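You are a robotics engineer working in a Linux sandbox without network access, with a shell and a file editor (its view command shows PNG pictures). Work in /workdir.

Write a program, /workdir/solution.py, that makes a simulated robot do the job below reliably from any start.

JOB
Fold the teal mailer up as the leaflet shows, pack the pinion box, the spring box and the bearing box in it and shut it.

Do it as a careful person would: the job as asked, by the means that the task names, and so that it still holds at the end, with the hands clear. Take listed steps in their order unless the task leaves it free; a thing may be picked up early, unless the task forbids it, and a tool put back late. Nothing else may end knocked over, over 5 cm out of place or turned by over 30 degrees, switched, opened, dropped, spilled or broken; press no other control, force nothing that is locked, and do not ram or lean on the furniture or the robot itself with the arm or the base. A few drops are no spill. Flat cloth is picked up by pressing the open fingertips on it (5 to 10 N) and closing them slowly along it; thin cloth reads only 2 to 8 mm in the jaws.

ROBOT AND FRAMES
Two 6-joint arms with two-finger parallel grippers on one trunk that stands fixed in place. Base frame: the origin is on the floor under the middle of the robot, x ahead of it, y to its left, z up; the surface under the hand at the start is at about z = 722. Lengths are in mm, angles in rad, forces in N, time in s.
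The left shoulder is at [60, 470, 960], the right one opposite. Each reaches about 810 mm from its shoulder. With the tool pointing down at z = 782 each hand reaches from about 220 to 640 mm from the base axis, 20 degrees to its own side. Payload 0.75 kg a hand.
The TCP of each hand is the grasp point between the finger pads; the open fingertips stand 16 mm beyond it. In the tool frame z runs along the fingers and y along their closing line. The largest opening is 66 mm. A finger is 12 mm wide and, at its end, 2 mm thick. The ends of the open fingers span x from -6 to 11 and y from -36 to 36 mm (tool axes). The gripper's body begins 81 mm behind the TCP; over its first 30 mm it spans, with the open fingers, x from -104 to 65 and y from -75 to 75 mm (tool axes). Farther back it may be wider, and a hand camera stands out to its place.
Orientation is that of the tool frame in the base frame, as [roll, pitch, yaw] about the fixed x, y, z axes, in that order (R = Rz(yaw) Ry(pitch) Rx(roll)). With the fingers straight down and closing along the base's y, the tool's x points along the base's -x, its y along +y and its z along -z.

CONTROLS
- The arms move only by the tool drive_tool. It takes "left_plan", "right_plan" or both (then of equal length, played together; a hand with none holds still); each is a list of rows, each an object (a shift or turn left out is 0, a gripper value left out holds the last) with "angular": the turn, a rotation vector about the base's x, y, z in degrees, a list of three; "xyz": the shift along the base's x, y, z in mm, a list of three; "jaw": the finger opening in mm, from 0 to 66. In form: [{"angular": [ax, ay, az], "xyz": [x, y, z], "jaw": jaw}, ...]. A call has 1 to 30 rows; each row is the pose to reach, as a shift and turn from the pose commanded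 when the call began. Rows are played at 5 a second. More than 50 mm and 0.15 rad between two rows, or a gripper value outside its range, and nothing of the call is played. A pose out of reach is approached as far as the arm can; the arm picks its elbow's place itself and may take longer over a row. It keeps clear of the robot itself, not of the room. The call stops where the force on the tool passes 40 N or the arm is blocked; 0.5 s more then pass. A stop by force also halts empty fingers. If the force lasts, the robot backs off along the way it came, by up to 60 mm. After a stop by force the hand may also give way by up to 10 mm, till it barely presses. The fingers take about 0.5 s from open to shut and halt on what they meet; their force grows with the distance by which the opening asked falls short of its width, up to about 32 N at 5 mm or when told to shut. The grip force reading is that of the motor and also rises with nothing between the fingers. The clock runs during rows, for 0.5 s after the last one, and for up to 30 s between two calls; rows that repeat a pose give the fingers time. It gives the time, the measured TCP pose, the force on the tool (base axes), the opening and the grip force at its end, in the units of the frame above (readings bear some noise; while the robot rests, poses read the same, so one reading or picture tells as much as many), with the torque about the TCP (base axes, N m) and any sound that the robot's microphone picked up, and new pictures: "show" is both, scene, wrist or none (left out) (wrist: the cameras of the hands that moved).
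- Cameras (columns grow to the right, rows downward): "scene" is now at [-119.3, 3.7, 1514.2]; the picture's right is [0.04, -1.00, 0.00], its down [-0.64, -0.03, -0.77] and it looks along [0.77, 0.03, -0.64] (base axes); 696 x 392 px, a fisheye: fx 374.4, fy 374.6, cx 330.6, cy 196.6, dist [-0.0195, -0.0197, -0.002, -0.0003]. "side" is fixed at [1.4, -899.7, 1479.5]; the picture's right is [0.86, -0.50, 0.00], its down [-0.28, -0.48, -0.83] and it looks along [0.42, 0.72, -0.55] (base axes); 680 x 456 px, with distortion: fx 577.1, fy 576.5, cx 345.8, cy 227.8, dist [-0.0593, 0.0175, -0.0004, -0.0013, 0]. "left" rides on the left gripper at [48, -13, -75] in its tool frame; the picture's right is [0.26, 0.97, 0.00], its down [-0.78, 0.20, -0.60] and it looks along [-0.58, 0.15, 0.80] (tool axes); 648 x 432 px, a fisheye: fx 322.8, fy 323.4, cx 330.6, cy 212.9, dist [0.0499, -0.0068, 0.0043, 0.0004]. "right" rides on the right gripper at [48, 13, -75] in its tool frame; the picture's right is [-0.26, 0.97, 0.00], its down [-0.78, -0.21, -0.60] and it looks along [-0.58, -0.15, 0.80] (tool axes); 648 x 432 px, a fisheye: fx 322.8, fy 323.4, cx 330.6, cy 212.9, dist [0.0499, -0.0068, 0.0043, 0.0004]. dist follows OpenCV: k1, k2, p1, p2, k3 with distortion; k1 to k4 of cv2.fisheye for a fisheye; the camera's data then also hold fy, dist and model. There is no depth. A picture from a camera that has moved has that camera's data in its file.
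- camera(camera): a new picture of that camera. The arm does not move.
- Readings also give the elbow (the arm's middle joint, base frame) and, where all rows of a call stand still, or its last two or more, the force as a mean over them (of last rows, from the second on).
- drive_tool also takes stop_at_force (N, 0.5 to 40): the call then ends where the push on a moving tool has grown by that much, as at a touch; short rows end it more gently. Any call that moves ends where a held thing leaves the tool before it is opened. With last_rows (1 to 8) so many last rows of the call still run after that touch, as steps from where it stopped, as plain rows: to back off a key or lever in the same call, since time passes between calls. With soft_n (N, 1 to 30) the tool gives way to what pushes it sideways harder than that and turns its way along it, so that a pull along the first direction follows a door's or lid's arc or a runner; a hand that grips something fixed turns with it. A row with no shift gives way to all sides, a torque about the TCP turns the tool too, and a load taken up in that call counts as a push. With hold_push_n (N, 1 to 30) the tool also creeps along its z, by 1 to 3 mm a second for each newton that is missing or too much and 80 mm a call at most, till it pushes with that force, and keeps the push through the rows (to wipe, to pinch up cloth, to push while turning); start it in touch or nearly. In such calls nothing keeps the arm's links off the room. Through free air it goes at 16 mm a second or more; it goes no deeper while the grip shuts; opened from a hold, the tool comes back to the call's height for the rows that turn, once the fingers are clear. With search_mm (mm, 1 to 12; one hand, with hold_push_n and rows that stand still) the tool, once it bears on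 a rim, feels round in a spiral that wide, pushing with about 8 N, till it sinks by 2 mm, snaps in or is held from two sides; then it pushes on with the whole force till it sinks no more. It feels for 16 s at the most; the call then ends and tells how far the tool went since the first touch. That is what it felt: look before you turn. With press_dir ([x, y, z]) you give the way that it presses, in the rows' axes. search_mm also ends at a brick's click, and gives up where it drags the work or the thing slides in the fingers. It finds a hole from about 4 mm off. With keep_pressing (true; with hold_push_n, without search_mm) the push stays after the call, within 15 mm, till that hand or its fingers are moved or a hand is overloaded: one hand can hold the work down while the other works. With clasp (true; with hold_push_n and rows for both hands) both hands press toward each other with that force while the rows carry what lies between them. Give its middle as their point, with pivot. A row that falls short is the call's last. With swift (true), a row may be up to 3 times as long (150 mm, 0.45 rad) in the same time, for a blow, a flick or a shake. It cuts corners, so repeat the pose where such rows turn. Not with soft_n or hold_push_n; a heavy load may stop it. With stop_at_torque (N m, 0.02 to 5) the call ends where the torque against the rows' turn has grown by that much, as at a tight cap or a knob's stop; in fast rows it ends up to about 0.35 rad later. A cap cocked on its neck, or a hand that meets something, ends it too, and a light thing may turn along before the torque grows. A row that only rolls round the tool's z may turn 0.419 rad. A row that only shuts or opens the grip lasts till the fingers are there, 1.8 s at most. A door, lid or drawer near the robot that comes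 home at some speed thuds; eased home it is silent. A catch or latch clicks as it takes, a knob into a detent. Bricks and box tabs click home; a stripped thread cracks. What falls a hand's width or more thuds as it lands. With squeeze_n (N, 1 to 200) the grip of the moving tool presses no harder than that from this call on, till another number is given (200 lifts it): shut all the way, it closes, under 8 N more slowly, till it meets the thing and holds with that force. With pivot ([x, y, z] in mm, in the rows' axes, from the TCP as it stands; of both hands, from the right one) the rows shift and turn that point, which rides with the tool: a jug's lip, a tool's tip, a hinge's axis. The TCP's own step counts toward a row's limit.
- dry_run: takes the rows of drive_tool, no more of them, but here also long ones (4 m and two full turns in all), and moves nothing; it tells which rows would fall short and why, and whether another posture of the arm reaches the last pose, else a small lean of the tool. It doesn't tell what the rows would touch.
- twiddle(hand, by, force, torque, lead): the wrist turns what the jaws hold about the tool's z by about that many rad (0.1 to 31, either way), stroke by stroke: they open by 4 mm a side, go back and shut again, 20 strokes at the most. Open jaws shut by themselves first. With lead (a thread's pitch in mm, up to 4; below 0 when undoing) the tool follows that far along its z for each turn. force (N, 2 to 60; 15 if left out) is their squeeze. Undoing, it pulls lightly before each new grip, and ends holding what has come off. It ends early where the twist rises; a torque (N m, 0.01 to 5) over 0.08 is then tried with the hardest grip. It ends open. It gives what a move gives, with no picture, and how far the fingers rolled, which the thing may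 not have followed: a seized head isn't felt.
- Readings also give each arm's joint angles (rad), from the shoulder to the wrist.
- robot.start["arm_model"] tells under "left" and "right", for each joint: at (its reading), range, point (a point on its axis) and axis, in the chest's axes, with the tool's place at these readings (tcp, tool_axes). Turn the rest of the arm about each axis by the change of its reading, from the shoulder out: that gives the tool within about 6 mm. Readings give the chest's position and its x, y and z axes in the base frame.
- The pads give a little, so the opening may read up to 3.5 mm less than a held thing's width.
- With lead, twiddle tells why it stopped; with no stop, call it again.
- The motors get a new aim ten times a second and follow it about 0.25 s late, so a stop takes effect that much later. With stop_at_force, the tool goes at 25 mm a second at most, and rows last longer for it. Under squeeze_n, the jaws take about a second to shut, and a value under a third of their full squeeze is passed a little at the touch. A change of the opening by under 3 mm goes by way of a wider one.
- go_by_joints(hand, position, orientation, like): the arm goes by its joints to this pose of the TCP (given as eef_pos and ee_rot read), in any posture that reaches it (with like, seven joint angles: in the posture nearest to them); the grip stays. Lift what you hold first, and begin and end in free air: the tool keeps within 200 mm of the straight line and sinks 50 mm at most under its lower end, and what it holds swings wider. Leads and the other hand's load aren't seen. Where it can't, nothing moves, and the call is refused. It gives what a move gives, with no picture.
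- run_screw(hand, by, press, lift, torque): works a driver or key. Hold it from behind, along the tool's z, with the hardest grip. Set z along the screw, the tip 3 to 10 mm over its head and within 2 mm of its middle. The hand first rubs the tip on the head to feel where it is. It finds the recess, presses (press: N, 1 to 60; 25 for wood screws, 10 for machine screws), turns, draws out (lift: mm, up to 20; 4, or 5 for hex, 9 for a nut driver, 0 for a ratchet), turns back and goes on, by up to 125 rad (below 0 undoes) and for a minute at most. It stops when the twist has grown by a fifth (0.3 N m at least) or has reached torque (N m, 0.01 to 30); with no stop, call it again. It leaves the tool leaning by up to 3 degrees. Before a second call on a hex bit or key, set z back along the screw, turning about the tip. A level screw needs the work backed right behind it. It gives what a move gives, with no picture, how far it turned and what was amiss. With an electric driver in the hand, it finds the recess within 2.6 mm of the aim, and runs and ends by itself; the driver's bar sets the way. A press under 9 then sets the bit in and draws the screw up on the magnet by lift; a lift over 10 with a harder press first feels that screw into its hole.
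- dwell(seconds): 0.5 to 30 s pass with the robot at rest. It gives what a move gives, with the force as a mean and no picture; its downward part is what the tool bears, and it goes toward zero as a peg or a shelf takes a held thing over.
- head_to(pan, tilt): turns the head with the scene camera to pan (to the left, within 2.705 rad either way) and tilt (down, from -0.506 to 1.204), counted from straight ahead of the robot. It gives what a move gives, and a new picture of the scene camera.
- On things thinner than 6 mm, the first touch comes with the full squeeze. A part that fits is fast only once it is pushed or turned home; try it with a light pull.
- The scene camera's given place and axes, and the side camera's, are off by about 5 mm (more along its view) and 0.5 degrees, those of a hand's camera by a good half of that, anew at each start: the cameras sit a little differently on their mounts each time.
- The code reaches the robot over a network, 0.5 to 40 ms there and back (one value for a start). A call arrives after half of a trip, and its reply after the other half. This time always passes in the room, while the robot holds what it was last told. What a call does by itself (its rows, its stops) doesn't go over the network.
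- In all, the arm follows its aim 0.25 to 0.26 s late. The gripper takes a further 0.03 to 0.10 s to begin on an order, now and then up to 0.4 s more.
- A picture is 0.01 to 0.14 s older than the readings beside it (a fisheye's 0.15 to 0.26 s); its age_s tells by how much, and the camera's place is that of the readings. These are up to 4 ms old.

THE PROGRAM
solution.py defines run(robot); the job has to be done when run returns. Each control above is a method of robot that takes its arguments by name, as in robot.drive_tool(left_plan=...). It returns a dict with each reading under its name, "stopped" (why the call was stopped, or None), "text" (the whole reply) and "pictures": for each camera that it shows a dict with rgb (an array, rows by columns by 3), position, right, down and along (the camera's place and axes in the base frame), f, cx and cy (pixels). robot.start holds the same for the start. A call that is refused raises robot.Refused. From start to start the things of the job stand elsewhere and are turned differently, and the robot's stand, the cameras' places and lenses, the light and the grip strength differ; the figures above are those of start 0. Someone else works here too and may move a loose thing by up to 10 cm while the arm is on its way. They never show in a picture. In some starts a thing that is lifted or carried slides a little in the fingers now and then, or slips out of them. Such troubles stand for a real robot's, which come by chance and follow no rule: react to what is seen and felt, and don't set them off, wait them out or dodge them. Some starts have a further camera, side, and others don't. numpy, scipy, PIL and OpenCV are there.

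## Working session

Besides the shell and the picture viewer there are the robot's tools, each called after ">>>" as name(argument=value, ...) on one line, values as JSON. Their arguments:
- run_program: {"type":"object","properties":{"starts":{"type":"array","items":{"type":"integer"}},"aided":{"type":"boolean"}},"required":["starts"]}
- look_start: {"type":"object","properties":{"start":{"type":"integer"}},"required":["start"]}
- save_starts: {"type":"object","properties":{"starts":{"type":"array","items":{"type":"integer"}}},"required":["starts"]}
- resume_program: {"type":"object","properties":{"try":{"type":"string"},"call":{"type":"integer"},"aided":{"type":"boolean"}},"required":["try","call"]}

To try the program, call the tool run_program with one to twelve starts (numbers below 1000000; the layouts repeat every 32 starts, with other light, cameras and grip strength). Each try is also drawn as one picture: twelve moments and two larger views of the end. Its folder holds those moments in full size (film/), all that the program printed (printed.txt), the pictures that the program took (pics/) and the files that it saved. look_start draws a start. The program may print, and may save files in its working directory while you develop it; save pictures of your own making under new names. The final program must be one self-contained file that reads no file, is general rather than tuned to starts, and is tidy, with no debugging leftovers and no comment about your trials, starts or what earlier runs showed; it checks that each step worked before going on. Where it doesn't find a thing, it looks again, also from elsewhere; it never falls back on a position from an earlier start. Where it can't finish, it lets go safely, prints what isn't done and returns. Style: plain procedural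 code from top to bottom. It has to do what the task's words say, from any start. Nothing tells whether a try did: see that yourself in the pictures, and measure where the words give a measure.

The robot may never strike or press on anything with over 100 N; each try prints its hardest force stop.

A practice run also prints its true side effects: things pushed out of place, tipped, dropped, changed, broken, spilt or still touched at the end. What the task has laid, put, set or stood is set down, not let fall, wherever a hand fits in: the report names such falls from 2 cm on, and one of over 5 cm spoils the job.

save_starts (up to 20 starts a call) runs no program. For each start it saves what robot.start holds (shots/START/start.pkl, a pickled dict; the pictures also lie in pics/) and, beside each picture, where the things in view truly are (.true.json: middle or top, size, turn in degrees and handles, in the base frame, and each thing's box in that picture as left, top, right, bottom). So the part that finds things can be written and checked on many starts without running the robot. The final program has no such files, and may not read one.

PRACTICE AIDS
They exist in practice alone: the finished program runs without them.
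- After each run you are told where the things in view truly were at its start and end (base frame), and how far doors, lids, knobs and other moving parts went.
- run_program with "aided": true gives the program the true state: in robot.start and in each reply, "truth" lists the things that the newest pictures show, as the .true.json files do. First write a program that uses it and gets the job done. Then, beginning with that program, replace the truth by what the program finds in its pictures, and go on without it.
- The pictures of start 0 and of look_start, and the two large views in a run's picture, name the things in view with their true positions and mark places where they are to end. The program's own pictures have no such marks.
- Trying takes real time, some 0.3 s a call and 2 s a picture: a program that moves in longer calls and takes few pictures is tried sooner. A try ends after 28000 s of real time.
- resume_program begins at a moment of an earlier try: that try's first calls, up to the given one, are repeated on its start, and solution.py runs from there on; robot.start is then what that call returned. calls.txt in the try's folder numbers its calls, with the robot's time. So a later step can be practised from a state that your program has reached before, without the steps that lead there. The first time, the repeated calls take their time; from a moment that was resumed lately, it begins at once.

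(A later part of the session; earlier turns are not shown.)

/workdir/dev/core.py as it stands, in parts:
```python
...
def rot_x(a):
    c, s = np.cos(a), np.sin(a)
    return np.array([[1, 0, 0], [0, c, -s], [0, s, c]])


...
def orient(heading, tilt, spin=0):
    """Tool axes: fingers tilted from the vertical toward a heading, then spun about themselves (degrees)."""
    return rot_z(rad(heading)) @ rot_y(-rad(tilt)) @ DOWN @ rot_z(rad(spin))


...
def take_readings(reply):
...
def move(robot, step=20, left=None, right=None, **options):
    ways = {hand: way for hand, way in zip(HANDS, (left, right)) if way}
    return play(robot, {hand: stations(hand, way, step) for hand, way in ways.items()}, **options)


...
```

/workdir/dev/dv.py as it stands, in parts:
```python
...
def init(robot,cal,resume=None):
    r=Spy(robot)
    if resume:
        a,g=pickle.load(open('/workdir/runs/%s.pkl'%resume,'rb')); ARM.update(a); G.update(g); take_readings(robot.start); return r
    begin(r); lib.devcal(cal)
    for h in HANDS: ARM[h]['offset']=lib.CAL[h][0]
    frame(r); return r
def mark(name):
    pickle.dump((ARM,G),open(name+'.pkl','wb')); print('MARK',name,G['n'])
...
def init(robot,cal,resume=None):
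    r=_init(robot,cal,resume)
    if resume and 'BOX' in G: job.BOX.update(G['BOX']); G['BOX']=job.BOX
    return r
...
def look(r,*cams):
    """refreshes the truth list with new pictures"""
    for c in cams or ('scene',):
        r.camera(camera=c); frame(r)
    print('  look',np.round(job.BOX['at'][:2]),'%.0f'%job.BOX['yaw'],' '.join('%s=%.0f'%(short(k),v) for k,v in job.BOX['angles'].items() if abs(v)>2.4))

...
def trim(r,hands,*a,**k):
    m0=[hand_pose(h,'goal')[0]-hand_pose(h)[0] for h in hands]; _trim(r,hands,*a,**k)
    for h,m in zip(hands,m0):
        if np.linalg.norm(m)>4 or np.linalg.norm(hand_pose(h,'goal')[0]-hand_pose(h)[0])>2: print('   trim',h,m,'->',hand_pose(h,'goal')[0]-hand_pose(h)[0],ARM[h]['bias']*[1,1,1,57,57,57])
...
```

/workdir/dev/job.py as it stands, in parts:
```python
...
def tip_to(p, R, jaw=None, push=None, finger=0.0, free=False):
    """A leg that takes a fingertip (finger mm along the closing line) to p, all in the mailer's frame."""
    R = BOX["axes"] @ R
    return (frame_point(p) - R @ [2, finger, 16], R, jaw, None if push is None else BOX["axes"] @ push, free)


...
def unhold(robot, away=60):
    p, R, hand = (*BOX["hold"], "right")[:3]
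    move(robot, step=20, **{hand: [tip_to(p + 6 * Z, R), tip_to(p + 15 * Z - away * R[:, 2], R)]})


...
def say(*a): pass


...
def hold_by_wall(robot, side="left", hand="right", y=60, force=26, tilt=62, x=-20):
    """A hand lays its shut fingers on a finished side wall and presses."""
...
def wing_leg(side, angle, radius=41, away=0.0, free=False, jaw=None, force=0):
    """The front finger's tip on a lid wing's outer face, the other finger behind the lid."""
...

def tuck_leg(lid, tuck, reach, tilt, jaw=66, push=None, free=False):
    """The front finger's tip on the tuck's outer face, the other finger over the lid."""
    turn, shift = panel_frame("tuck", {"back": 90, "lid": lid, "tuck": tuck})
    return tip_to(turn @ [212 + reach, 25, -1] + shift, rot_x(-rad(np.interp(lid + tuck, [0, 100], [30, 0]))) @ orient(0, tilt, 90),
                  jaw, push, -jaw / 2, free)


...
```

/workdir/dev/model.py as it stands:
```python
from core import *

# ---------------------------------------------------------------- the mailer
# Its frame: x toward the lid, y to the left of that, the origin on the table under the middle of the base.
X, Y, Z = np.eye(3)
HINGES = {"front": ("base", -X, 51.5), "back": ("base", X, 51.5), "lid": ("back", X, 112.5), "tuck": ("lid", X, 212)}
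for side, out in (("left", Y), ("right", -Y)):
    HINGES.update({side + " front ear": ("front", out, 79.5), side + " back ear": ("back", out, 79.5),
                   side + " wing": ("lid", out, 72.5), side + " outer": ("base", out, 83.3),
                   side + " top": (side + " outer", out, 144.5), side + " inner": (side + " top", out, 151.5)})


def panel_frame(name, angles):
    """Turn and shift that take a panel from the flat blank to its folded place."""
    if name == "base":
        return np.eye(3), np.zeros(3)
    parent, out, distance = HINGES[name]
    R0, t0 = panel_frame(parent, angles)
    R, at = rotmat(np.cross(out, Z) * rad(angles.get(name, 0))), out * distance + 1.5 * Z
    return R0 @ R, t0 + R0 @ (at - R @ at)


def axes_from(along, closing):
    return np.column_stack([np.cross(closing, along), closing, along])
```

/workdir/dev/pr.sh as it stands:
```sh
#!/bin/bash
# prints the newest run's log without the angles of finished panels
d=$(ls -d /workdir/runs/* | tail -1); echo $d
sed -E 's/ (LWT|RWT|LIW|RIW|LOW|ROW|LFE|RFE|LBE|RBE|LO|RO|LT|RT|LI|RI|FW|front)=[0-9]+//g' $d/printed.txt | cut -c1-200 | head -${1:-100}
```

View /workdir/runs/054_start7/film.png

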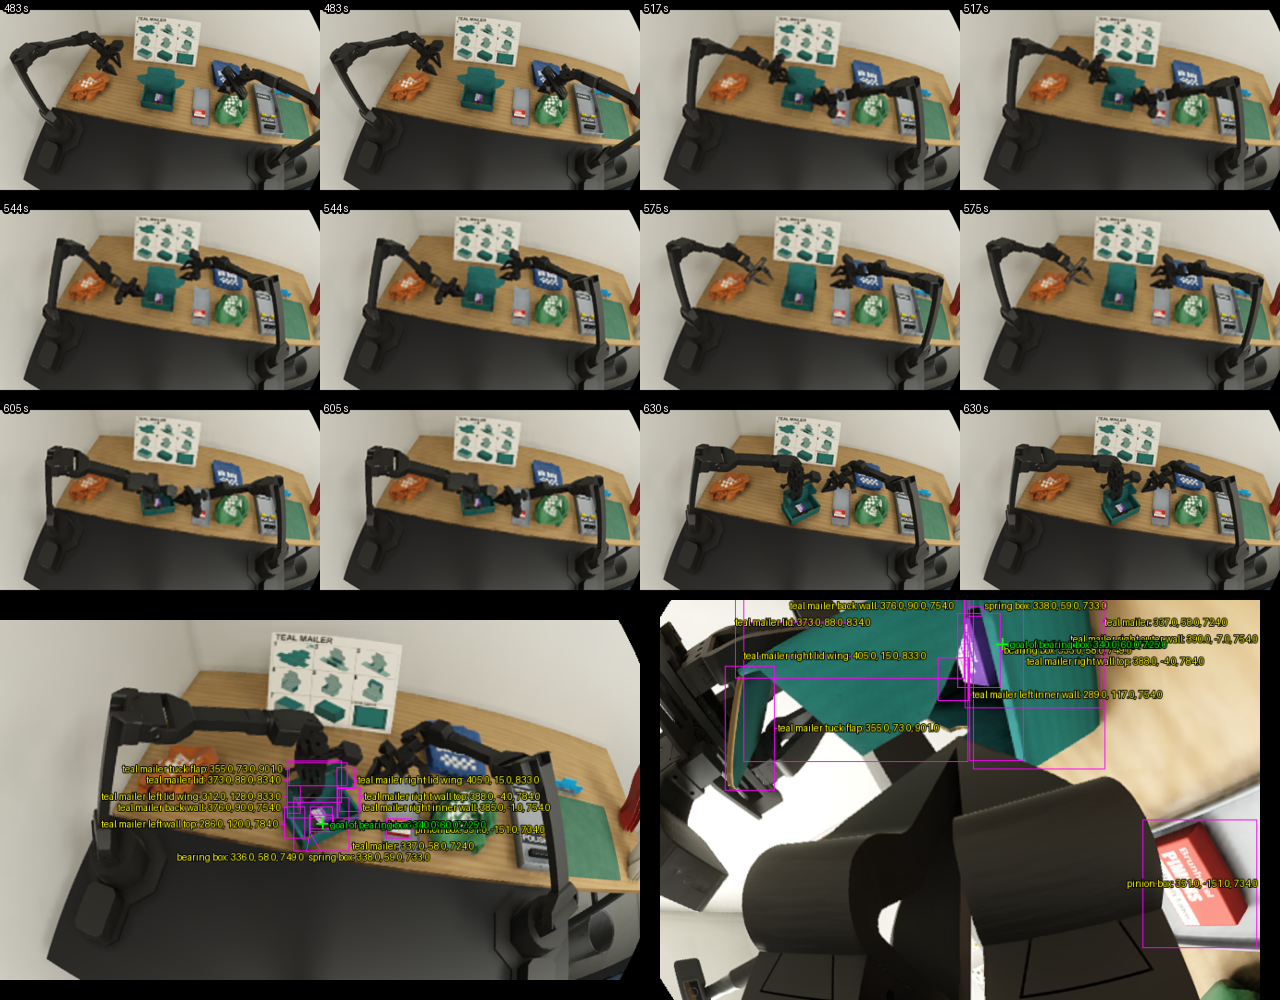

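```bash
cd /workdir; cat > solution.py <<'E'
import sys; sys.path.insert(0,'/workdir/dev')
from dv import *
from job import *
from dv import say, trim
def run(robot):
    r=init(robot,7,'054_start7/b'); h='right'
    hold_by_wall(r,'left','left'); say(r,'held','left')
    leg=lambda *a,**k: wing_leg('right',*a,**k)
    move(r,step=40,right=[leg(55,41,70,True),leg(55)]); trim(r,[h],2); look(r,'side')
    for dw in (0.5,15):
        move(r,step=10,right=[leg(a,force=4) for a in (70,90,110,130)]+[leg(150,force=1)]); say(r,'150',h)
        move(r,step=8,right=[leg(163,38,jaw=15)]*3); say(r,'pinched',h)
        take_readings(r.dwell(seconds=dw)); say(r,'dwelt',h)
        for a in (150,135,120,105,90,75,60):
            move(r,step=6,right=[leg(a)]); say(r,'rel %d'%a,h)
    move(r,step=12,right=[leg(60,41,70)]); say(r,'away',h); look(r,'side'); unhold(r)
    move(r,step=40,left=[tip_to([0,200,200],orient(-90,30,0),66,free=True)]); look(r,'side'); mark('b')
E
```

```text
(no output)
```

>>> resume_program(try="054_start7", call=265, aided=true)

```text
start 7: the program ran to its end; ended at 653 s after 33 calls; force stops 0; side effects: none; picture: runs/055_start7/film.png
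truly, at the start (base frame, mm): teal mailer middle [361.0, 133.0, 723.0], turned -87.0 degrees; pinion box middle [329.0, -163.0, 734.0], turned -90.0 degrees; teal mailer inside top [365.0, 134.0, 725.0], turned -87.0 degrees; spring box middle [409.0, -164.0, 734.0], turned -90.0 degrees; bearing box middle [487.0, -165.0, 734.0], turned -90.0 degrees; order tray middle [409.0, -164.0, 728.0], turned -90.0 degrees; teal mailer right inner wall middle [372.0, -47.0, 723.0], turned to -0.0 degrees (shut 90.0, open 0.0); green club t-shirt middle [417.0, -344.0, 748.0], its own corners (two of the hem, then the upper outer ends) [[523.0, -395.0, 724.0], [429.0, -300.0, 724.0], [426.0, -331.0, 728.0], [461.0, -433.0, 723.0]], the middle of its top edge [351.0, -328.0, 726.0], 22% lying open; teal mailer right wall top middle [370.0, -14.0, 723.0], turned to -0.0 degrees (shut 90.0, open 0.0); teal mailer right outer wall middle [368.0, 20.0, 723.0], turned to -0.0 degrees (shut 90.0, open 0.0); teal mailer front wall middle [280.0, 129.0, 723.0], turned to 0.0 degrees (shut 90.0, open 0.0); teal mailer right back ear middle [448.0, 36.0, 723.0], turned to 0.0 degrees (shut 90.0, open 0.0); teal mailer right front ear middle [287.0, 27.0, 723.0], turned to -0.0 degrees (shut 90.0, open 0.0); teal mailer left front ear middle [275.0, 231.0, 723.0], turned to -0.0 degrees (shut 90.0, open 0.0); teal mailer back wall middle [443.0, 138.0, 723.0], turned to -0.0 degrees (shut 90.0, open 0.0); teal mailer left outer wall middle [355.0, 247.0, 723.0], turned to -0.0 degrees (shut 90.0, open 0.0)
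truly, at the end (base frame, mm): teal mailer middle [412.0, 84.0, 723.0], turned -77.0 degrees; pinion box middle [351.0, -151.0, 734.0], turned -90.0 degrees; teal mailer inside top [416.0, 84.0, 725.0], turned -77.0 degrees; spring box middle [417.0, 84.0, 733.0], turned -166.0 degrees; bearing box middle [416.0, 86.0, 749.0], turned -167.0 degrees; teal mailer right lid wing middle [468.0, 25.0, 836.0], turned to 96.6 degrees (shut 90.0, open 0.0); teal mailer right wall top middle [431.0, 5.0, 784.0], turned to 93.3 degrees (shut 90.0, open 0.0); teal mailer right outer wall middle [432.0, 2.0, 754.0], turned to 89.5 degrees (shut 90.0, open 0.0); teal mailer right inner wall middle [430.0, 9.0, 754.0], turned to 86.0 degrees (shut 90.0, open 0.0); teal mailer right front ear middle [401.0, -1.0, 754.0], turned to 89.4 degrees (shut 90.0, open 0.0); teal mailer left lid wing middle [436.0, 160.0, 836.0], turned to 96.9 degrees (shut 90.0, open 0.0); order tray middle [410.0, -162.0, 728.0], turned -91.0 degrees; teal mailer tuck flap middle [481.0, 100.0, 910.0], turned to 1.0 degrees (shut 90.0, open 0.0); teal mailer left wall top middle [394.0, 162.0, 784.0], turned to 94.5 degrees (shut 90.0, open 0.0); teal mailer lid middle [473.0, 98.0, 834.0], turned to -1.4 degrees (shut 90.0, open 0.0); teal mailer left outer wall middle [393.0, 165.0, 754.0], turned to 89.5 degrees (shut 90.0, open 0.0)
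truly, parts that move: teal mailer right inner wall turns from 90 (shut) to 0 (open) degrees: -0 at the start, -0 to 86 on the way, 86 at the end; teal mailer right wall top turns from 90 (shut) to 0 (open) degrees: -0 at the start, -0 to 94.8 on the way, 93.3 at the end; teal mailer right outer wall turns from 90 (shut) to 0 (open) degrees: -0 at the start, -0 to 89.6 on the way, 89.5 at the end; teal mailer front wall turns from 90 (shut) to 0 (open) degrees: 0 at the start, 0 to 86.9 on the way, 86.9 at the end; teal mailer right back ear turns from 90 (shut) to 0 (open) degrees: 0 at the start, 0 to 0 on the way, 0 at the end; teal mailer right front ear turns from 90 (shut) to 0 (open) degrees: -0 at the start, -0 to 89.4 on the way, 89.4 at the end; teal mailer left front ear turns from 90 (shut) to 0 (open) degrees: -0 at the start, -0 to 90.1 on the way, 89.4 at the end; teal mailer back wall turns from 90 (shut) to 0 (open) degrees: -0 at the start, -0 to 91.3 on the way, 85 at the end
[ 56.4 -53.6 120. ] F [12  9 -5] j51 RLW=91 LWT=94 LFE=90 LIW=85 LOW=90 LBE=90 LLW=97 RWT=94 lid=-6 FW=87 box(12,3,9) 
rel 120 [ 47.4 -57.3 116.8] F [10  9 -5] j54 RLW=90 LWT=94 LFE=90 LIW=85 LOW=90 LBE=90 LLW=97 RWT=94 FW=87 RIW=86 box(12,2,9) 
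rel 105 [ 43.3 -67.8 116.9] F [ 9  7 -5] j58 RLW=90 LWT=94 LFE=90 LIW=85 LOW=90 LLW=97 LBE=90 RWT=94 FW=87 ROW=90 box(12,2,9) 
rel 90 [ 45.3 -77.4 116.3] F [ 9  8 -6] j63 LWT=94 RLW=90 LFE=90 LIW=85 LOW=90 LLW=97 LBE=90 RWT=94 FW=87 ROW=90 RIW=86 box(12,2,9) 
rel 75 [ 47.1 -87.7 115.7] F [ 8  8 -6] j63 LWT=94 RLW=90 LFE=90 LIW=85 LOW=90 LLW=97 LBE=90 RWT=94 FW=87 ROW=90 RIW=86 box(12,2,9) 
rel 60 [ 51.4 -97.3 115.4] F [ 9  7 -6] j63 LWT=94 LFE=90 RLW=90 LIW=85 LOW=90 LLW=97 LBE=90 RWT=94 FW=87 ROW=90 RIW=86 box(12,2,9) 
150 [ 70.7 -58.2 122.1] F [ -8 -15   7] j30 RLW=111 LWT=94 LFE=90 LIW=85 LOW=90 LBE=90 LLW=97 RWT=94 lid=-7 FW=87 ROW=90 box(16,4,11) tilt[1]
pinched [ 68.3 -53.2 119.6] F [ -7 -14   5] j15 LWT=94 RLW=138 LFE=90 LIW=85 LOW=90 LBE=90 LLW=97 RWT=94 lid=-2 FW=87 RIW=86 box(17,4,12) tilt[1]
dwelt [ 48.9 -37.8 117.6] F [-6 -6  3] j15 LWT=95 RLW=140 LFE=90 LIW=85 LOW=90 LBE=90 lid=-2 LLW=97 RWT=94 FW=87 box(17,4,12) 
rel 150 [ 45.8 -39.8 115. ] F [ 8  7 -5] j30 LWT=95 RLW=140 LFE=90 LIW=85 LOW=90 LBE=90 RWT=93 LLW=97 lid=-2 FW=87 RIW=86 box(17,4,12) 
rel 135 [ 45.  -46.3 115.4] F [10  9 -6] j42 LWT=95 RLW=134 LFE=90 LIW=85 LOW=90 LBE=90 RWT=93 LLW=97 lid=-3 FW=87 RIW=86 box(17,4,12) 
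rel 120 [ 44.3 -55.3 115.9] F [ 9  9 -5] j54 LWT=95 RLW=114 LFE=90 LIW=85 LOW=90 RWT=93 LBE=90 LLW=97 lid=-2 FW=87 RIW=86 box(17,4,12) 
rel 105 [ 42.  -65.9 115.5] F [ 7  7 -5] j58 LWT=95 RLW=97 LFE=90 LIW=85 LOW=90 RWT=93 LBE=90 LLW=97 FW=87 RIW=86 ROW=90 box(17,4,12) 
rel 90 [ 44.1 -77.1 115.9] F [ 9  8 -6] j62 LWT=95 LFE=90 RLW=97 LIW=85 LOW=90 RWT=93 LBE=90 LLW=97 FW=87 ROW=90 RIW=86 box(17,4,12) 
rel 75 [ 46.2 -86.7 115.4] F [ 8  8 -5] j62 LWT=95 LFE=90 LIW=85 LOW=90 RLW=97 LBE=90 RWT=93 LLW=97 FW=87 ROW=90 RIW=86 box(17,4,12) 
rel 60 [ 50.2 -97.  117. ] F [ 8  7 -6] j62 LWT=95 LFE=90 LIW=85 LOW=90 RLW=97 LBE=90 RWT=93 LLW=97 FW=87 ROW=90 RIW=86 box(17,4,12) 
away [  51.4 -153.6  159.4] F [ 9  6 -5] j62 LWT=95 LFE=90 LIW=85 LOW=90 LBE=90 LLW=97 FW=87 BW=85 RLW=97 RWT=93 box(17,4,12) 
  look [412.  81.] 12 LBE=90 RO=90 RFE=90 RT=93 front=87 LW=97 LO=90 RI=84 LT=95 back=85 RBE=90 LI=85 RW=97 LFE=90
  look [412.  84.] 13 LBE=90 RO=90 RFE=89 RT=93 front=87 LW=97 LO=90 RI=86 LT=94 back=85 RBE=90 LI=85 RW=97 LFE=90
MARK b 298
```

```bash
cd /workdir; dev/pr.sh
```

```text
/workdir/runs/055_start7
held [-18.9  60.4  63.6] F [-2  1 27] j0 LLW=97 RLW=78 BW=86 box(0,0,0) 
  look [395.  77.] 0 LW=97 back=86 RW=78
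150 [ 61.7 -52.4 119.7] F [ -9 -13   5] j51 RLW=91 LLW=97 box(12,3,8) 
pinched [ 63.8 -50.5 120.7] F [ -9 -12   5] j51 RLW=92 LLW=97 box(13,3,9) 
dwelt [ 64.2 -50.2 120.7] F [ -7 -12   5] j51 RLW=92 LLW=97 box(13,3,9) 
rel 150 [ 63.4 -50.4 120.8] F [12  6 -4] j51 RLW=92 LLW=97 box(13,3,9) 
rel 135 [ 56.4 -53.6 120. ] F [12  9 -5] j51 RLW=91 LLW=97 lid=-6 box(12,3,9) 
rel 120 [ 47.4 -57.3 116.8] F [10  9 -5] j54 RLW=90 LLW=97 box(12,2,9) 
rel 105 [ 43.3 -67.8 116.9] F [ 9  7 -5] j58 RLW=90 LLW=97 box(12,2,9) 
rel 90 [ 45.3 -77.4 116.3] F [ 9  8 -6] j63 RLW=90 LLW=97 box(12,2,9) 
rel 75 [ 47.1 -87.7 115.7] F [ 8  8 -6] j63 RLW=90 LLW=97 box(12,2,9) 
rel 60 [ 51.4 -97.3 115.4] F [ 9  7 -6] j63 RLW=90 LLW=97 box(12,2,9) 
150 [ 70.7 -58.2 122.1] F [ -8 -15   7] j30 RLW=111 LLW=97 lid=-7 box(16,4,11) tilt[1]
pinched [ 68.3 -53.2 119.6] F [ -7 -14   5] j15 RLW=138 LLW=97 lid=-2 box(17,4,12) tilt[1]
dwelt [ 48.9 -37.8 117.6] F [-6 -6  3] j15 RLW=140 lid=-2 LLW=97 box(17,4,12) 
rel 150 [ 45.8 -39.8 115. ] F [ 8  7 -5] j30 RLW=140 LLW=97 lid=-2 box(17,4,12) 
rel 135 [ 45.  -46.3 115.4] F [10  9 -6] j42 RLW=134 LLW=97 lid=-3 box(17,4,12) 
rel 120 [ 44.3 -55.3 115.9] F [ 9  9 -5] j54 RLW=114 LLW=97 lid=-2 box(17,4,12) 
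rel 105 [ 42.  -65.9 115.5] F [ 7  7 -5] j58 RLW=97 LLW=97 box(17,4,12) 
rel 90 [ 44.1 -77.1 115.9] F [ 9  8 -6] j62 RLW=97 LLW=97 box(17,4,12) 
rel 75 [ 46.2 -86.7 115.4] F [ 8  8 -5] j62 RLW=97 LLW=97 box(17,4,12) 
rel 60 [ 50.2 -97.  117. ] F [ 8  7 -6] j62 RLW=97 LLW=97 box(17,4,12) 
away [  51.4 -153.6  159.4] F [ 9  6 -5] j62 LLW=97 BW=85 RLW=97 box(17,4,12) 
  look [412.  81.] 12 LW=97 back=85 RW=97
  look [412.  84.] 13 LW=97 back=85 RW=97
MARK b 298
```

```bash
cd /workdir
cat > solution.py <<'E'
import sys; sys.path.insert(0,'/workdir/dev')
from dv import *
from job import *
from dv import say, trim
def run(robot):
    r=init(robot,7,'055_start7/b'); h='left'
    hold_by_wall(r,'right','right',y=81,force=24,tilt=60,x=-10); say(r,'held'); look(r,'side'); mark('c')
    leg = tuck_leg
    move(r, step=40, left=[tip_to([110, 170, 210], rot_x(-0.5) @ orient(0, 0, 90), 66, free=True), leg(-15, 0, 30, 0)])
    trim(r, ["left"], 2)
    for st in ((0,0,30,0),(15,2,30,0),(30,5,30,0),(45,8,30,0),(60,10,30,0),(72,20,32,8),(68,42,38,25),(60,70,42,34),(53,95,42,34),(50,114,42,32)):
        move(r, step=10, left=[leg(*st)]); say(r, str(st), 'left')
    look(r,'side','right'); mark('d')
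    for st in ((55,113,40,20,56),(64,108,30,12,52),(75,101,18,2,50),(88,92,-3,-6,50)):
        move(r, step=10, left=[leg(*st)]); say(r, str(st), 'left')
    look(r,'side','right'); mark('e')
    move(r,step=10,left=[tip_to([-1,25,120],orient(0,0,90),50,finger=25)]); say(r,'off',h); look(r,'side'); unhold(r)
    take_readings(r.dwell(seconds=10)); look(r,'side')
E
```

```text
(no output)
```

>>> resume_program(try="055_start7", call=298, aided=true)

```text
start 7: the program ran to its end; ended at 697 s after 29 calls; force stops 0; side effects: mailer flap is still touched; picture: runs/056_start7/film.png
truly, at the start (base frame, mm): teal mailer middle [361.0, 133.0, 723.0], turned -87.0 degrees; pinion box middle [329.0, -163.0, 734.0], turned -90.0 degrees; teal mailer inside top [365.0, 134.0, 725.0], turned -87.0 degrees; spring box middle [409.0, -164.0, 734.0], turned -90.0 degrees; bearing box middle [487.0, -165.0, 734.0], turned -90.0 degrees; order tray middle [409.0, -164.0, 728.0], turned -90.0 degrees; teal mailer right inner wall middle [372.0, -47.0, 723.0], turned to -0.0 degrees (shut 90.0, open 0.0); green club t-shirt middle [417.0, -344.0, 748.0], its own corners (two of the hem, then the upper outer ends) [[523.0, -395.0, 724.0], [429.0, -300.0, 724.0], [426.0, -331.0, 728.0], [461.0, -433.0, 723.0]], the middle of its top edge [351.0, -328.0, 726.0], 22% lying open; teal mailer right wall top middle [370.0, -14.0, 723.0], turned to -0.0 degrees (shut 90.0, open 0.0); teal mailer right outer wall middle [368.0, 20.0, 723.0], turned to -0.0 degrees (shut 90.0, open 0.0); teal mailer front wall middle [280.0, 129.0, 723.0], turned to 0.0 degrees (shut 90.0, open 0.0); teal mailer right back ear middle [448.0, 36.0, 723.0], turned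 to 0.0 degrees (shut 90.0, open 0.0); teal mailer right front ear middle [287.0, 27.0, 723.0], turned to -0.0 degrees (shut 90.0, open 0.0); teal mailer left front ear middle [275.0, 231.0, 723.0], turned to -0.0 degrees (shut 90.0, open 0.0); teal mailer back wall middle [443.0, 138.0, 723.0], turned to -0.0 degrees (shut 90.0, open 0.0); teal mailer left outer wall middle [355.0, 247.0, 723.0], turned to -0.0 degrees (shut 90.0, open 0.0)
truly, at the end (base frame, mm): teal mailer middle [412.0, 83.0, 723.0], turned -77.0 degrees; pinion box middle [351.0, -151.0, 734.0], turned -90.0 degrees; teal mailer inside top [416.0, 84.0, 725.0], turned -77.0 degrees; spring box middle [417.0, 84.0, 733.0], turned -166.0 degrees; bearing box middle [416.0, 85.0, 749.0], turned -167.0 degrees; teal mailer tuck flap middle [352.0, 69.0, 844.0], turned to 1.2 degrees (shut 90.0, open 0.0); teal mailer lid middle [418.0, 85.0, 808.0], turned to 60.7 degrees (shut 90.0, open 0.0); teal mailer left lid wing middle [392.0, 150.0, 788.0], turned to 96.9 degrees (shut 90.0, open 0.0); teal mailer right wall top middle [431.0, 5.0, 784.0], turned to 94.6 degrees (shut 90.0, open 0.0); teal mailer right lid wing middle [424.0, 15.0, 788.0], turned to 96.4 degrees (shut 90.0, open 0.0); teal mailer left wall top middle [394.0, 161.0, 784.0], turned to 93.8 degrees (shut 90.0, open 0.0); teal mailer right outer wall middle [431.0, 2.0, 754.0], turned to 89.6 degrees (shut 90.0, open 0.0); teal mailer right front ear middle [401.0, -2.0, 754.0], turned to 89.4 degrees (shut 90.0, open 0.0); teal mailer front wall middle [360.0, 71.0, 754.0], turned to 86.8 degrees (shut 90.0, open 0.0); teal mailer right inner wall middle [430.0, 9.0, 754.0], turned to 84.7 degrees (shut 90.0, open 0.0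); teal mailer right back ear middle [458.0, 12.0, 752.0], turned to 89.5 degrees (shut 90.0, open 0.0)
truly, parts that move: teal mailer right inner wall turns from 90 (shut) to 0 (open) degrees: -0 at the start, -0 to 86 on the way, 84.7 at the end; teal mailer right wall top turns from 90 (shut) to 0 (open) degrees: -0 at the start, -0 to 94.6 on the way, 94.6 at the end; teal mailer right outer wall turns from 90 (shut) to 0 (open) degrees: -0 at the start, -0 to 90.3 on the way, 89.6 at the end; teal mailer front wall turns from 90 (shut) to 0 (open) degrees: 0 at the start, 0 to 86.9 on the way, 86.8 at the end; teal mailer right back ear turns from 90 (shut) to 0 (open) degrees: 0 at the start, 0 to 89.8 on the way, 89.5 at the end; teal mailer right front ear turns from 90 (shut) to 0 (open) degrees: -0 at the start, -0 to 89.8 on the way, 89.4 at the end; teal mailer left front ear turns from 90 (shut) to 0 (open) degrees: -0 at the start, -0 to 90.1 on the way, 89.4 at the end; teal mailer back wall turns from 90 (shut) to 0 (open) degrees: -0 at the start, -0 to 91.3 on the way, 91.3 at the end
0 RIW=85 RFE=90 RLW=96 RBE=90 lid=6 FW=87 BW=88 LLW=97 box(0,0,0) 
(15, 2, 30, 0) [ 59.3  27.1 187.7] F [ 9 -8 -2] j66 RWT=95 ROW=90 RIW=85 RFE=90 RLW=96 TF=4 RBE=90 lid=13 FW=87 LLW=97 BW=91 box(0,0,0) 
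(30, 5, 30, 0) [ 26.9  27.  174.4] F [ 9 -8  0] j66 RWT=95 RLW=96 ROW=90 RIW=85 RFE=90 TF=5 RBE=90 lid=27 LLW=97 FW=87 BW=91 box(0,0,0) 
(45, 8, 30, 0) [ -2.3  26.  152.1] F [ 3 -2  5] j66 RWT=95 RLW=96 ROW=90 RIW=85 RFE=90 TF=4 RBE=90 lid=44 LLW=97 FW=87 LWT=94 box(0,0,0) 
(60, 10, 30, 0) [-24.3  26.6 124.3] F [1 2 4] j66 RWT=95 RLW=96 ROW=90 RIW=85 RFE=90 TF=4 RBE=90 lid=60 LLW=97 LWT=94 FW=87 box(0,0,0) 
(72, 20, 32, 8) [-38.9  25.6  97.5] F [1 2 3] j66 RWT=95 RLW=96 ROW=90 RIW=85 RFE=90 TF=4 RBE=90 lid=76 LLW=97 LWT=94 FW=87 box(0,0,0) 
(68, 42, 38, 25) [-44.7  23.5 103.7] F [ 1 -3  3] j66 RWT=95 RLW=96 ROW=90 RIW=85 RFE=90 TF=4 RBE=90 lid=77 FW=87 LLW=97 LWT=94 box(0,0,0) 
(60, 70, 42, 34) [-41.7  23.  104.9] F [ 0 -2  4] j66 RWT=95 RLW=96 ROW=90 RIW=85 RFE=90 TF=3 RBE=90 lid=79 FW=87 LWT=94 LLW=97 box(0,0,0) 
(53, 95, 42, 34) [-24.2  22.9 106.2] F [-4  9  3] j66 RWT=95 RLW=96 ROW=90 RIW=85 RFE=90 TF=2 RBE=90 lid=77 LWT=94 LLW=97 FW=87 box(0,0,0) 
(50, 114, 42, 32) [-11.2  22.4 104. ] F [-4  9  3] j66 RWT=95 RLW=96 ROW=90 RIW=85 RFE=90 lid=76 RBE=90 LLW=97 LWT=94 FW=87 box(0,0,0) 
  look [412.  84.] 13 LBE=90 RO=90 RFE=90 RT=95 front=87 LW=97 LO=90 RI=85 LT=94 back=85 RBE=90 LI=85 RW=96 lid=76 LFE=90
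MARK d 316
(55, 113, 40, 20, 56) [-11.3  24.8  92. ] F [-3  9  3] j55 RWT=95 RLW=96 ROW=90 RIW=85 RFE=90 lid=78 RBE=90 LWT=94 LLW=97 FW=87 box(0,0,0) 
(64, 108, 30, 12, 52) [-16.1  25.5  81.4] F [-5 10  1] j52 RWT=95 RLW=96 lid=82 ROW=90 RIW=85 RFE=90 RBE=90 LWT=94 LLW=97 FW=87 box(0,0,0) 
(75, 101, 18, 2, 50) [-19.7  24.3  71.8] F [-4 10  2] j49 RWT=95 lid=85 RLW=96 ROW=90 RIW=85 RFE=90 RBE=90 LWT=94 LLW=97 FW=87 box(0,0,0) 
(88, 92, -3, -6, 50) [-21.7  24.1  67.5] F [-6  9  4] j50 RWT=95 lid=88 RLW=96 ROW=90 RIW=85 RFE=90 RBE=90 LWT=94 FW=87 LLW=97 box(0,0,0) 
  look [412.  84.] 13 LBE=90 RO=90 RFE=90 RT=95 front=87 LW=97 LO=90 RI=85 LT=94 back=85 RBE=90 LI=85 RW=96 lid=88 LFE=90
MARK e 322
off [-24.8  24.2 118.5] F [  6 -10  -4] j50 RWT=95 RLW=96 ROW=90 RIW=85 RFE=90 RBE=90 lid=61 LLW=97 LWT=94 FW=87 box(0,0,0) 
  look [412.  84.] 13 LBE=90 RO=90 RFE=90 RT=95 front=87 LW=97 LO=90 RI=85 LT=94 back=85 RBE=90 LI=85 RW=96 lid=61 LFE=90
  look [412.  83.] 13 LBE=90 RO=90 RFE=89 RT=95 front=87 LW=97 LO=90 RI=85 LT=94 back=85 RBE=90 LI=85 RW=96 lid=61 LFE=90
```

```bash
cd /workdir; dev/pr.sh | head -14; ls runs/056_start7/pics | grep png
```

```text
/workdir/runs/056_start7
held [-10.2 -80.7  64.7] F [-4 -2 26] j0 RLW=97 BW=85 LLW=97 box(0,0,0) 
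  look [412.  84.] 13 LW=97 back=85 RW=97
MARK c 303
(0, 0, 30, 0) [ 92.4  25.4 192.3] F [11 -8 -1] j66 RLW=96 lid=6 BW=88 LLW=97 box(0,0,0) 
(15, 2, 30, 0) [ 59.3  27.1 187.7] F [ 9 -8 -2] j66 RLW=96 TF=4 lid=13 LLW=97 BW=91 box(0,0,0) 
(30, 5, 30, 0) [ 26.9  27.  174.4] F [ 9 -8  0] j66 RLW=96 TF=5 lid=27 LLW=97 BW=91 box(0,0,0) 
(45, 8, 30, 0) [ -2.3  26.  152.1] F [ 3 -2  5] j66 RLW=96 TF=4 lid=44 LLW=97 box(0,0,0) 
(60, 10, 30, 0) [-24.3  26.6 124.3] F [1 2 4] j66 RLW=96 TF=4 lid=60 LLW=97 box(0,0,0) 
(72, 20, 32, 8) [-38.9  25.6  97.5] F [1 2 3] j66 RLW=96 TF=4 lid=76 LLW=97 box(0,0,0) 
(68, 42, 38, 25) [-44.7  23.5 103.7] F [ 1 -3  3] j66 RLW=96 TF=4 lid=77 LLW=97 box(0,0,0) 
(60, 70, 42, 34) [-41.7  23.  104.9] F [ 0 -2  4] j66 RLW=96 TF=3 lid=79 LLW=97 box(0,0,0) 
(53, 95, 42, 34) [-24.2  22.9 106.2] F [-4  9  3] j66 RLW=96 TF=2 lid=77 LLW=97 box(0,0,0) 
(50, 114, 42, 32) [-11.2  22.4 104. ] F [-4  9  3] j66 RLW=96 lid=76 LLW=97 box(0,0,0) 
365_side.png
370_side.png
383_side.png
384_right.png
389_side.png
390_right.png
392_side.png
395_side.png
```

```bash
cd /workdir; sed -n '264,282p' runs/055_start7/calls.txt | cut -c1-120; cat > solution.py <<'E'
def run(robot):
    for c in ('right','left','side','scene'): robot.camera(camera=c)
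E
```

```text
264 574.8 s drive_tool
265 581.4 s drive_tool
266 587.9 s drive_tool
267 594.4 s drive_tool
268 595.5 s drive_tool
269 596.6 s drive_tool
270 597.8 s drive_tool
271 598.5 s drive_tool
272 598.5 s camera
273 600.8 s drive_tool
274 601.9 s drive_tool
275 602.9 s dwell
276 603.6 s drive_tool
277 604.5 s drive_tool
278 606.0 s drive_tool
279 607.5 s drive_tool
280 608.4 s drive_tool
281 609.3 s drive_tool
282 610.2 s drive_tool
```

>>> resume_program(try="055_start7", call=274, aided=true)

```text
start 7: the program ran to its end; ended at 602 s after 4 calls; force stops 0; side effects: mailer lid is still touched; mailer right dust is still touched; mailer left roll is still touched; picture: runs/057_start7/film.png
truly, at the start (base frame, mm): teal mailer middle [361.0, 133.0, 723.0], turned -87.0 degrees; pinion box middle [329.0, -163.0, 734.0], turned -90.0 degrees; teal mailer inside top [365.0, 134.0, 725.0], turned -87.0 degrees; spring box middle [409.0, -164.0, 734.0], turned -90.0 degrees; bearing box middle [487.0, -165.0, 734.0], turned -90.0 degrees; order tray middle [409.0, -164.0, 728.0], turned -90.0 degrees; teal mailer right inner wall middle [372.0, -47.0, 723.0], turned to -0.0 degrees (shut 90.0, open 0.0); green club t-shirt middle [417.0, -344.0, 748.0], its own corners (two of the hem, then the upper outer ends) [[523.0, -395.0, 724.0], [429.0, -300.0, 724.0], [426.0, -331.0, 728.0], [461.0, -433.0, 723.0]], the middle of its top edge [351.0, -328.0, 726.0], 22% lying open; teal mailer right wall top middle [370.0, -14.0, 723.0], turned to -0.0 degrees (shut 90.0, open 0.0); teal mailer right outer wall middle [368.0, 20.0, 723.0], turned to -0.0 degrees (shut 90.0, open 0.0); teal mailer front wall middle [280.0, 129.0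, 723.0], turned to 0.0 degrees (shut 90.0, open 0.0); teal mailer right back ear middle [448.0, 36.0, 723.0], turned to 0.0 degrees (shut 90.0, open 0.0); teal mailer right front ear middle [287.0, 27.0, 723.0], turned to -0.0 degrees (shut 90.0, open 0.0); teal mailer left front ear middle [275.0, 231.0, 723.0], turned to -0.0 degrees (shut 90.0, open 0.0); teal mailer back wall middle [443.0, 138.0, 723.0], turned to -0.0 degrees (shut 90.0, open 0.0); teal mailer left outer wall middle [355.0, 247.0, 723.0], turned to -0.0 degrees (shut 90.0, open 0.0)
truly, at the end (base frame, mm): teal mailer middle [408.0, 80.0, 724.0], turned -81.0 degrees; pinion box middle [351.0, -151.0, 734.0], turned -90.0 degrees; teal mailer inside top [412.0, 81.0, 725.0], turned -81.0 degrees; spring box middle [413.0, 80.0, 733.0], turned -170.0 degrees; bearing box middle [412.0, 82.0, 749.0], turned -171.0 degrees; teal mailer right lid wing middle [459.0, 17.0, 837.0], turned to 92.1 degrees (shut 90.0, open 0.0); teal mailer left wall top middle [395.0, 159.0, 784.0], turned to 94.3 degrees (shut 90.0, open 0.0); teal mailer left front ear middle [365.0, 154.0, 754.0], turned to 90.1 degrees (shut 90.0, open 0.0); teal mailer left inner wall middle [396.0, 155.0, 754.0], turned to 85.0 degrees (shut 90.0, open 0.0); teal mailer left outer wall middle [395.0, 162.0, 754.0], turned to 90.4 degrees (shut 90.0, open 0.0); teal mailer left back ear middle [426.0, 164.0, 754.0], turned to 90.1 degrees (shut 90.0, open 0.0); teal mailer lid middle [469.0, 91.0, 834.0], turned to -0.9 degrees (shut 90.0, open 0.0); teal mailer left lid wing middle [436.0, 155.0, 836.0], turned to 97.0 degrees (shut 90.0, open 0.0); teal mailer right wall top middle [421.0, 1.0, 785.0], turned to 94.2 degrees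 (shut 90.0, open 0.0); teal mailer front wall middle [356.0, 72.0, 754.0], turned to 86.9 degrees (shut 90.0, open 0.0); teal mailer tuck flap middle [476.0, 92.0, 911.0], turned to 1.0 degrees (shut 90.0, open 0.0)
truly, parts that move: teal mailer right inner wall turns from 90 (shut) to 0 (open) degrees: -0 at the start, -0 to 85 on the way, 85 at the end; teal mailer right wall top turns from 90 (shut) to 0 (open) degrees: -0 at the start, -0 to 94.3 on the way, 94.2 at the end; teal mailer right outer wall turns from 90 (shut) to 0 (open) degrees: -0 at the start, -0 to 89.5 on the way, 89.5 at the end; teal mailer front wall turns from 90 (shut) to 0 (open) degrees: 0 at the start, 0 to 86.9 on the way, 86.9 at the end; teal mailer right back ear turns from 90 (shut) to 0 (open) degrees: 0 at the start, 0 to 89.4 on the way, 89.4 at the end; teal mailer right front ear turns from 90 (shut) to 0 (open) degrees: -0 at the start, -0 to 89.4 on the way, 89.4 at the end; teal mailer left front ear turns from 90 (shut) to 0 (open) degrees: -0 at the start, -0 to 90.1 on the way, 90.1 at the end; teal mailer back wall turns from 90 (shut) to 0 (open) degrees: -0 at the start, -0 to 85.7 on the way, 85.7 at the end
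```

```bash
cd /workdir; cat dev/mont.py; ls runs/057_start7/pics; python3 dev/mont.py 2 1 runs/057_start7/pics/*right.png runs/057_start7/pics/*left.png runs/057_start7/pics/*side.png
```

```text
import sys
from PIL import Image, ImageDraw
def mont(files,out,cols=3,scale=1.0,crop=None):
    ims=[Image.open(f).convert('RGB') for f in files]
    if crop: ims=[i.crop(crop) for i in ims]
    ims=[i.resize((int(i.width*scale),int(i.height*scale)),Image.LANCZOS) for i in ims]
    w=max(i.width for i in ims);h=max(i.height for i in ims)
    cols=min(cols,len(ims)); rows=(len(ims)+cols-1)//cols
    W=Image.new('RGB',(w*cols,h*rows))
    for k,i in enumerate(ims):
        ImageDraw.Draw(i).text((3,3),files[k].split('/')[-1],fill=(255,255,0))
        W.paste(i,(w*(k%cols),h*(k//cols)))
    W.save(out)
if __name__=='__main__':
    a=sys.argv[1:]; cols=int(a[0]); scale=float(a[1]); crop=None; a=a[2:]
    if ',' in a[0]: crop=tuple(int(v) for v in a[0].split(',')); a=a[1:]
    mont(a,'/tmp/m.png',cols,scale,crop)
340_right.json
340_right.png
341_left.json
341_left.png
342_side.json
342_side.png
343_scene.json
343_scene.png
```

View /tmp/m.png

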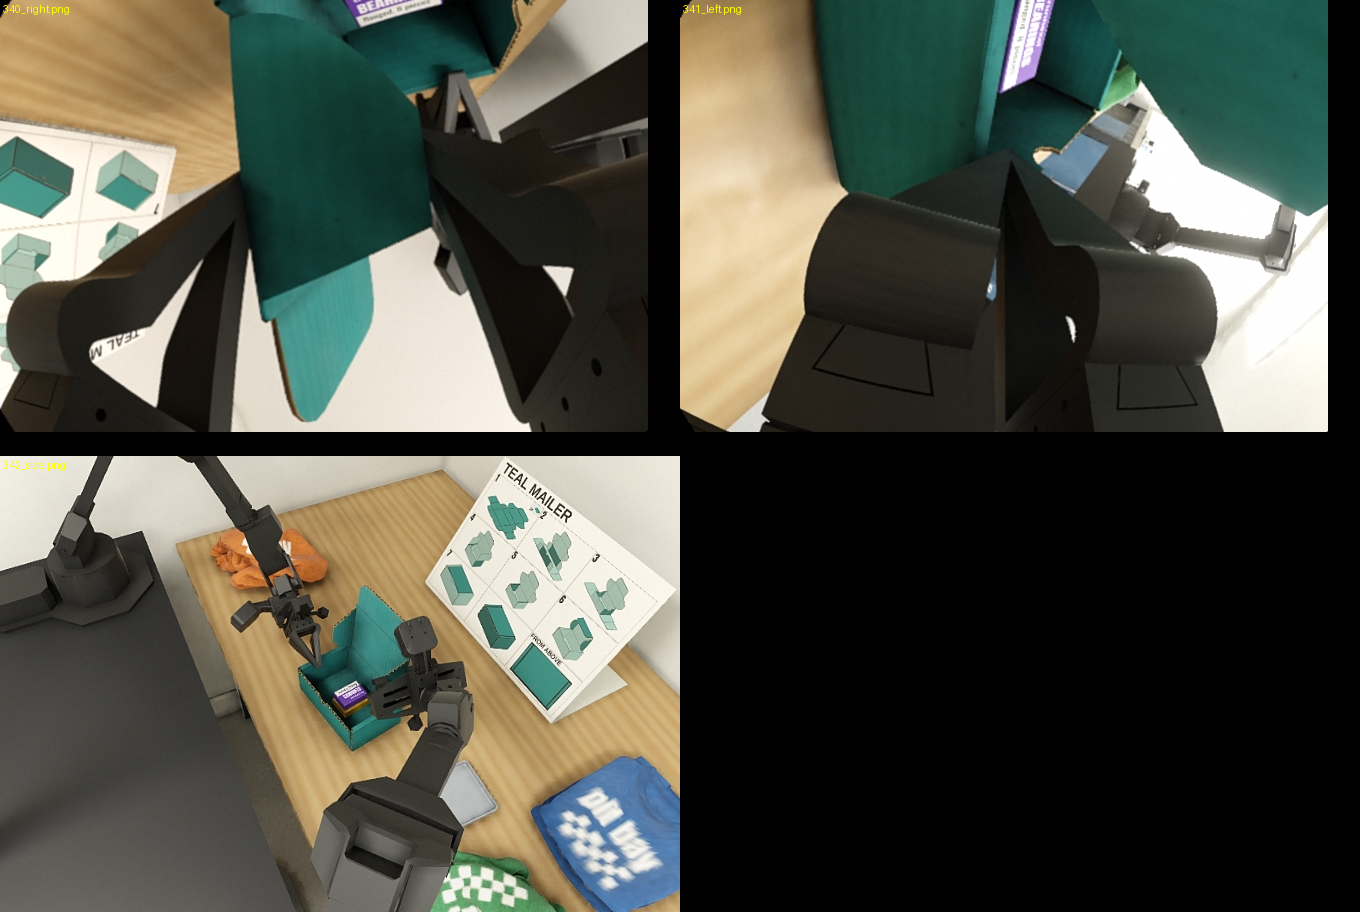

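```bash
cd /workdir
python3 - <<'E'
import re
s=open('dev/job.py').read()
s=s[:s.index('def tuck_leg')]
s+='''def bend_tuck(robot):
    """Pinches the upright tuck from above and tips it forward."""
    def leg(lid, tuck, reach=12, jaw=0, free=False):
        turn, shift = panel_frame("tuck", {"back": 88, "lid": lid, "tuck": tuck})
        return tip_to(turn @ [212 + reach, TUCK_Y, 1.5] + shift, orient(0, lid + tuck, TUCK_SPIN), jaw, free=free)

    move(robot, step=40, left=[leg(0, 0, 85, 60, True), leg(0, 0, 12, 60)])
    trim(robot, ["left"], 2)
    move(robot, step=20, left=[leg(0, 0)] * 2)
    say(robot, 'tuck held', 'left')
    move(robot, step=12, left=[leg(-t * 18, t * 100) for t in (0.25, 0.5, 0.75, 1, 1)])
    say(robot, 'tuck bent', 'left')
    move(robot, step=12, left=[leg(0, 70), leg(0, 55), leg(0, 55, 12, 40), leg(0, 55, 75, 40)])
    say(robot, 'tuck free', 'left')


TUCK_Y, TUCK_SPIN = 15, 90


def tuck_leg(lid, tuck, reach, tilt, jaw=66, force=0, free=False):
    """The front finger's tip on the tuck's outer face, the other finger over the lid."""
    turn, shift = panel_frame("tuck", {"back": 91, "lid": lid, "tuck": tuck})
    p = turn @ [212 + reach, TUCK_Y, -0.5] + shift
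    toward = np.array([51.5, TUCK_Y, 62.5]) - p
    return tip_to(p, orient(0, tilt, TUCK_SPIN), jaw, force * toward / np.linalg.norm(toward), -np.sign(TUCK_SPIN) * jaw / 2, free)


def lid_leg(lid, reach, tilt=0, jaw=66, force=0, free=False):
    """The rear finger's tip on the lid."""
    turn, shift = panel_frame("lid", {"back": 91, "lid": lid})
    return tip_to(turn @ [112.5 + reach, TUCK_Y, 0] + shift, orient(0, tilt, TUCK_SPIN), jaw, force * turn[:, 2], np.sign(TUCK_SPIN) * jaw / 2, free)
'''
open('dev/job.py','w').write(s)
E
cat > solution.py <<'E'
import sys; sys.path.insert(0,'/workdir/dev')
from dv import *
from job import *
from dv import say, trim
def run(robot):
    r=init(robot,7,'056_start7/c'); h='left'
    bend_tuck(r); look(r,'side'); mark('a')
    leg = tuck_leg
    move(r, step=30, left=[tip_to([10,15,250],orient(0,20,90),66), leg(-8,45,30,0)])
    trim(r, ["left"], 2)
    for st in ((0,58,30,0),(15,60,30,0,66,1),(30,62,30,0,66,1),(38,75,32,5,66,3),(40,95,32,5,66,4),(42,114,32,5,60,4),(50,114,32,10,48,4),(58,113,32,15,46,3),(65,108,26,15,48,2)):
        move(r, step=10, left=[leg(*st)]); say(r, str(st), 'left')
    look(r,'side'); mark('d')
    for st in ((68,62,10,66,1),(78,68,5,66,2),(90,72,0,66,4),(92,72,0,66,10)):
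        move(r, step=10, left=[lid_leg(*st)]); say(r, str(st), 'left')
    look(r,'side'); mark('e')
    move(r,step=10,left=[tip_to([-20,15,120],orient(0,0,90),66,finger=33)]); say(r,'off',h); look(r,'side'); unhold(r)
    take_readings(r.dwell(seconds=10)); look(r,'side')
E
```

```text
(no output)
```

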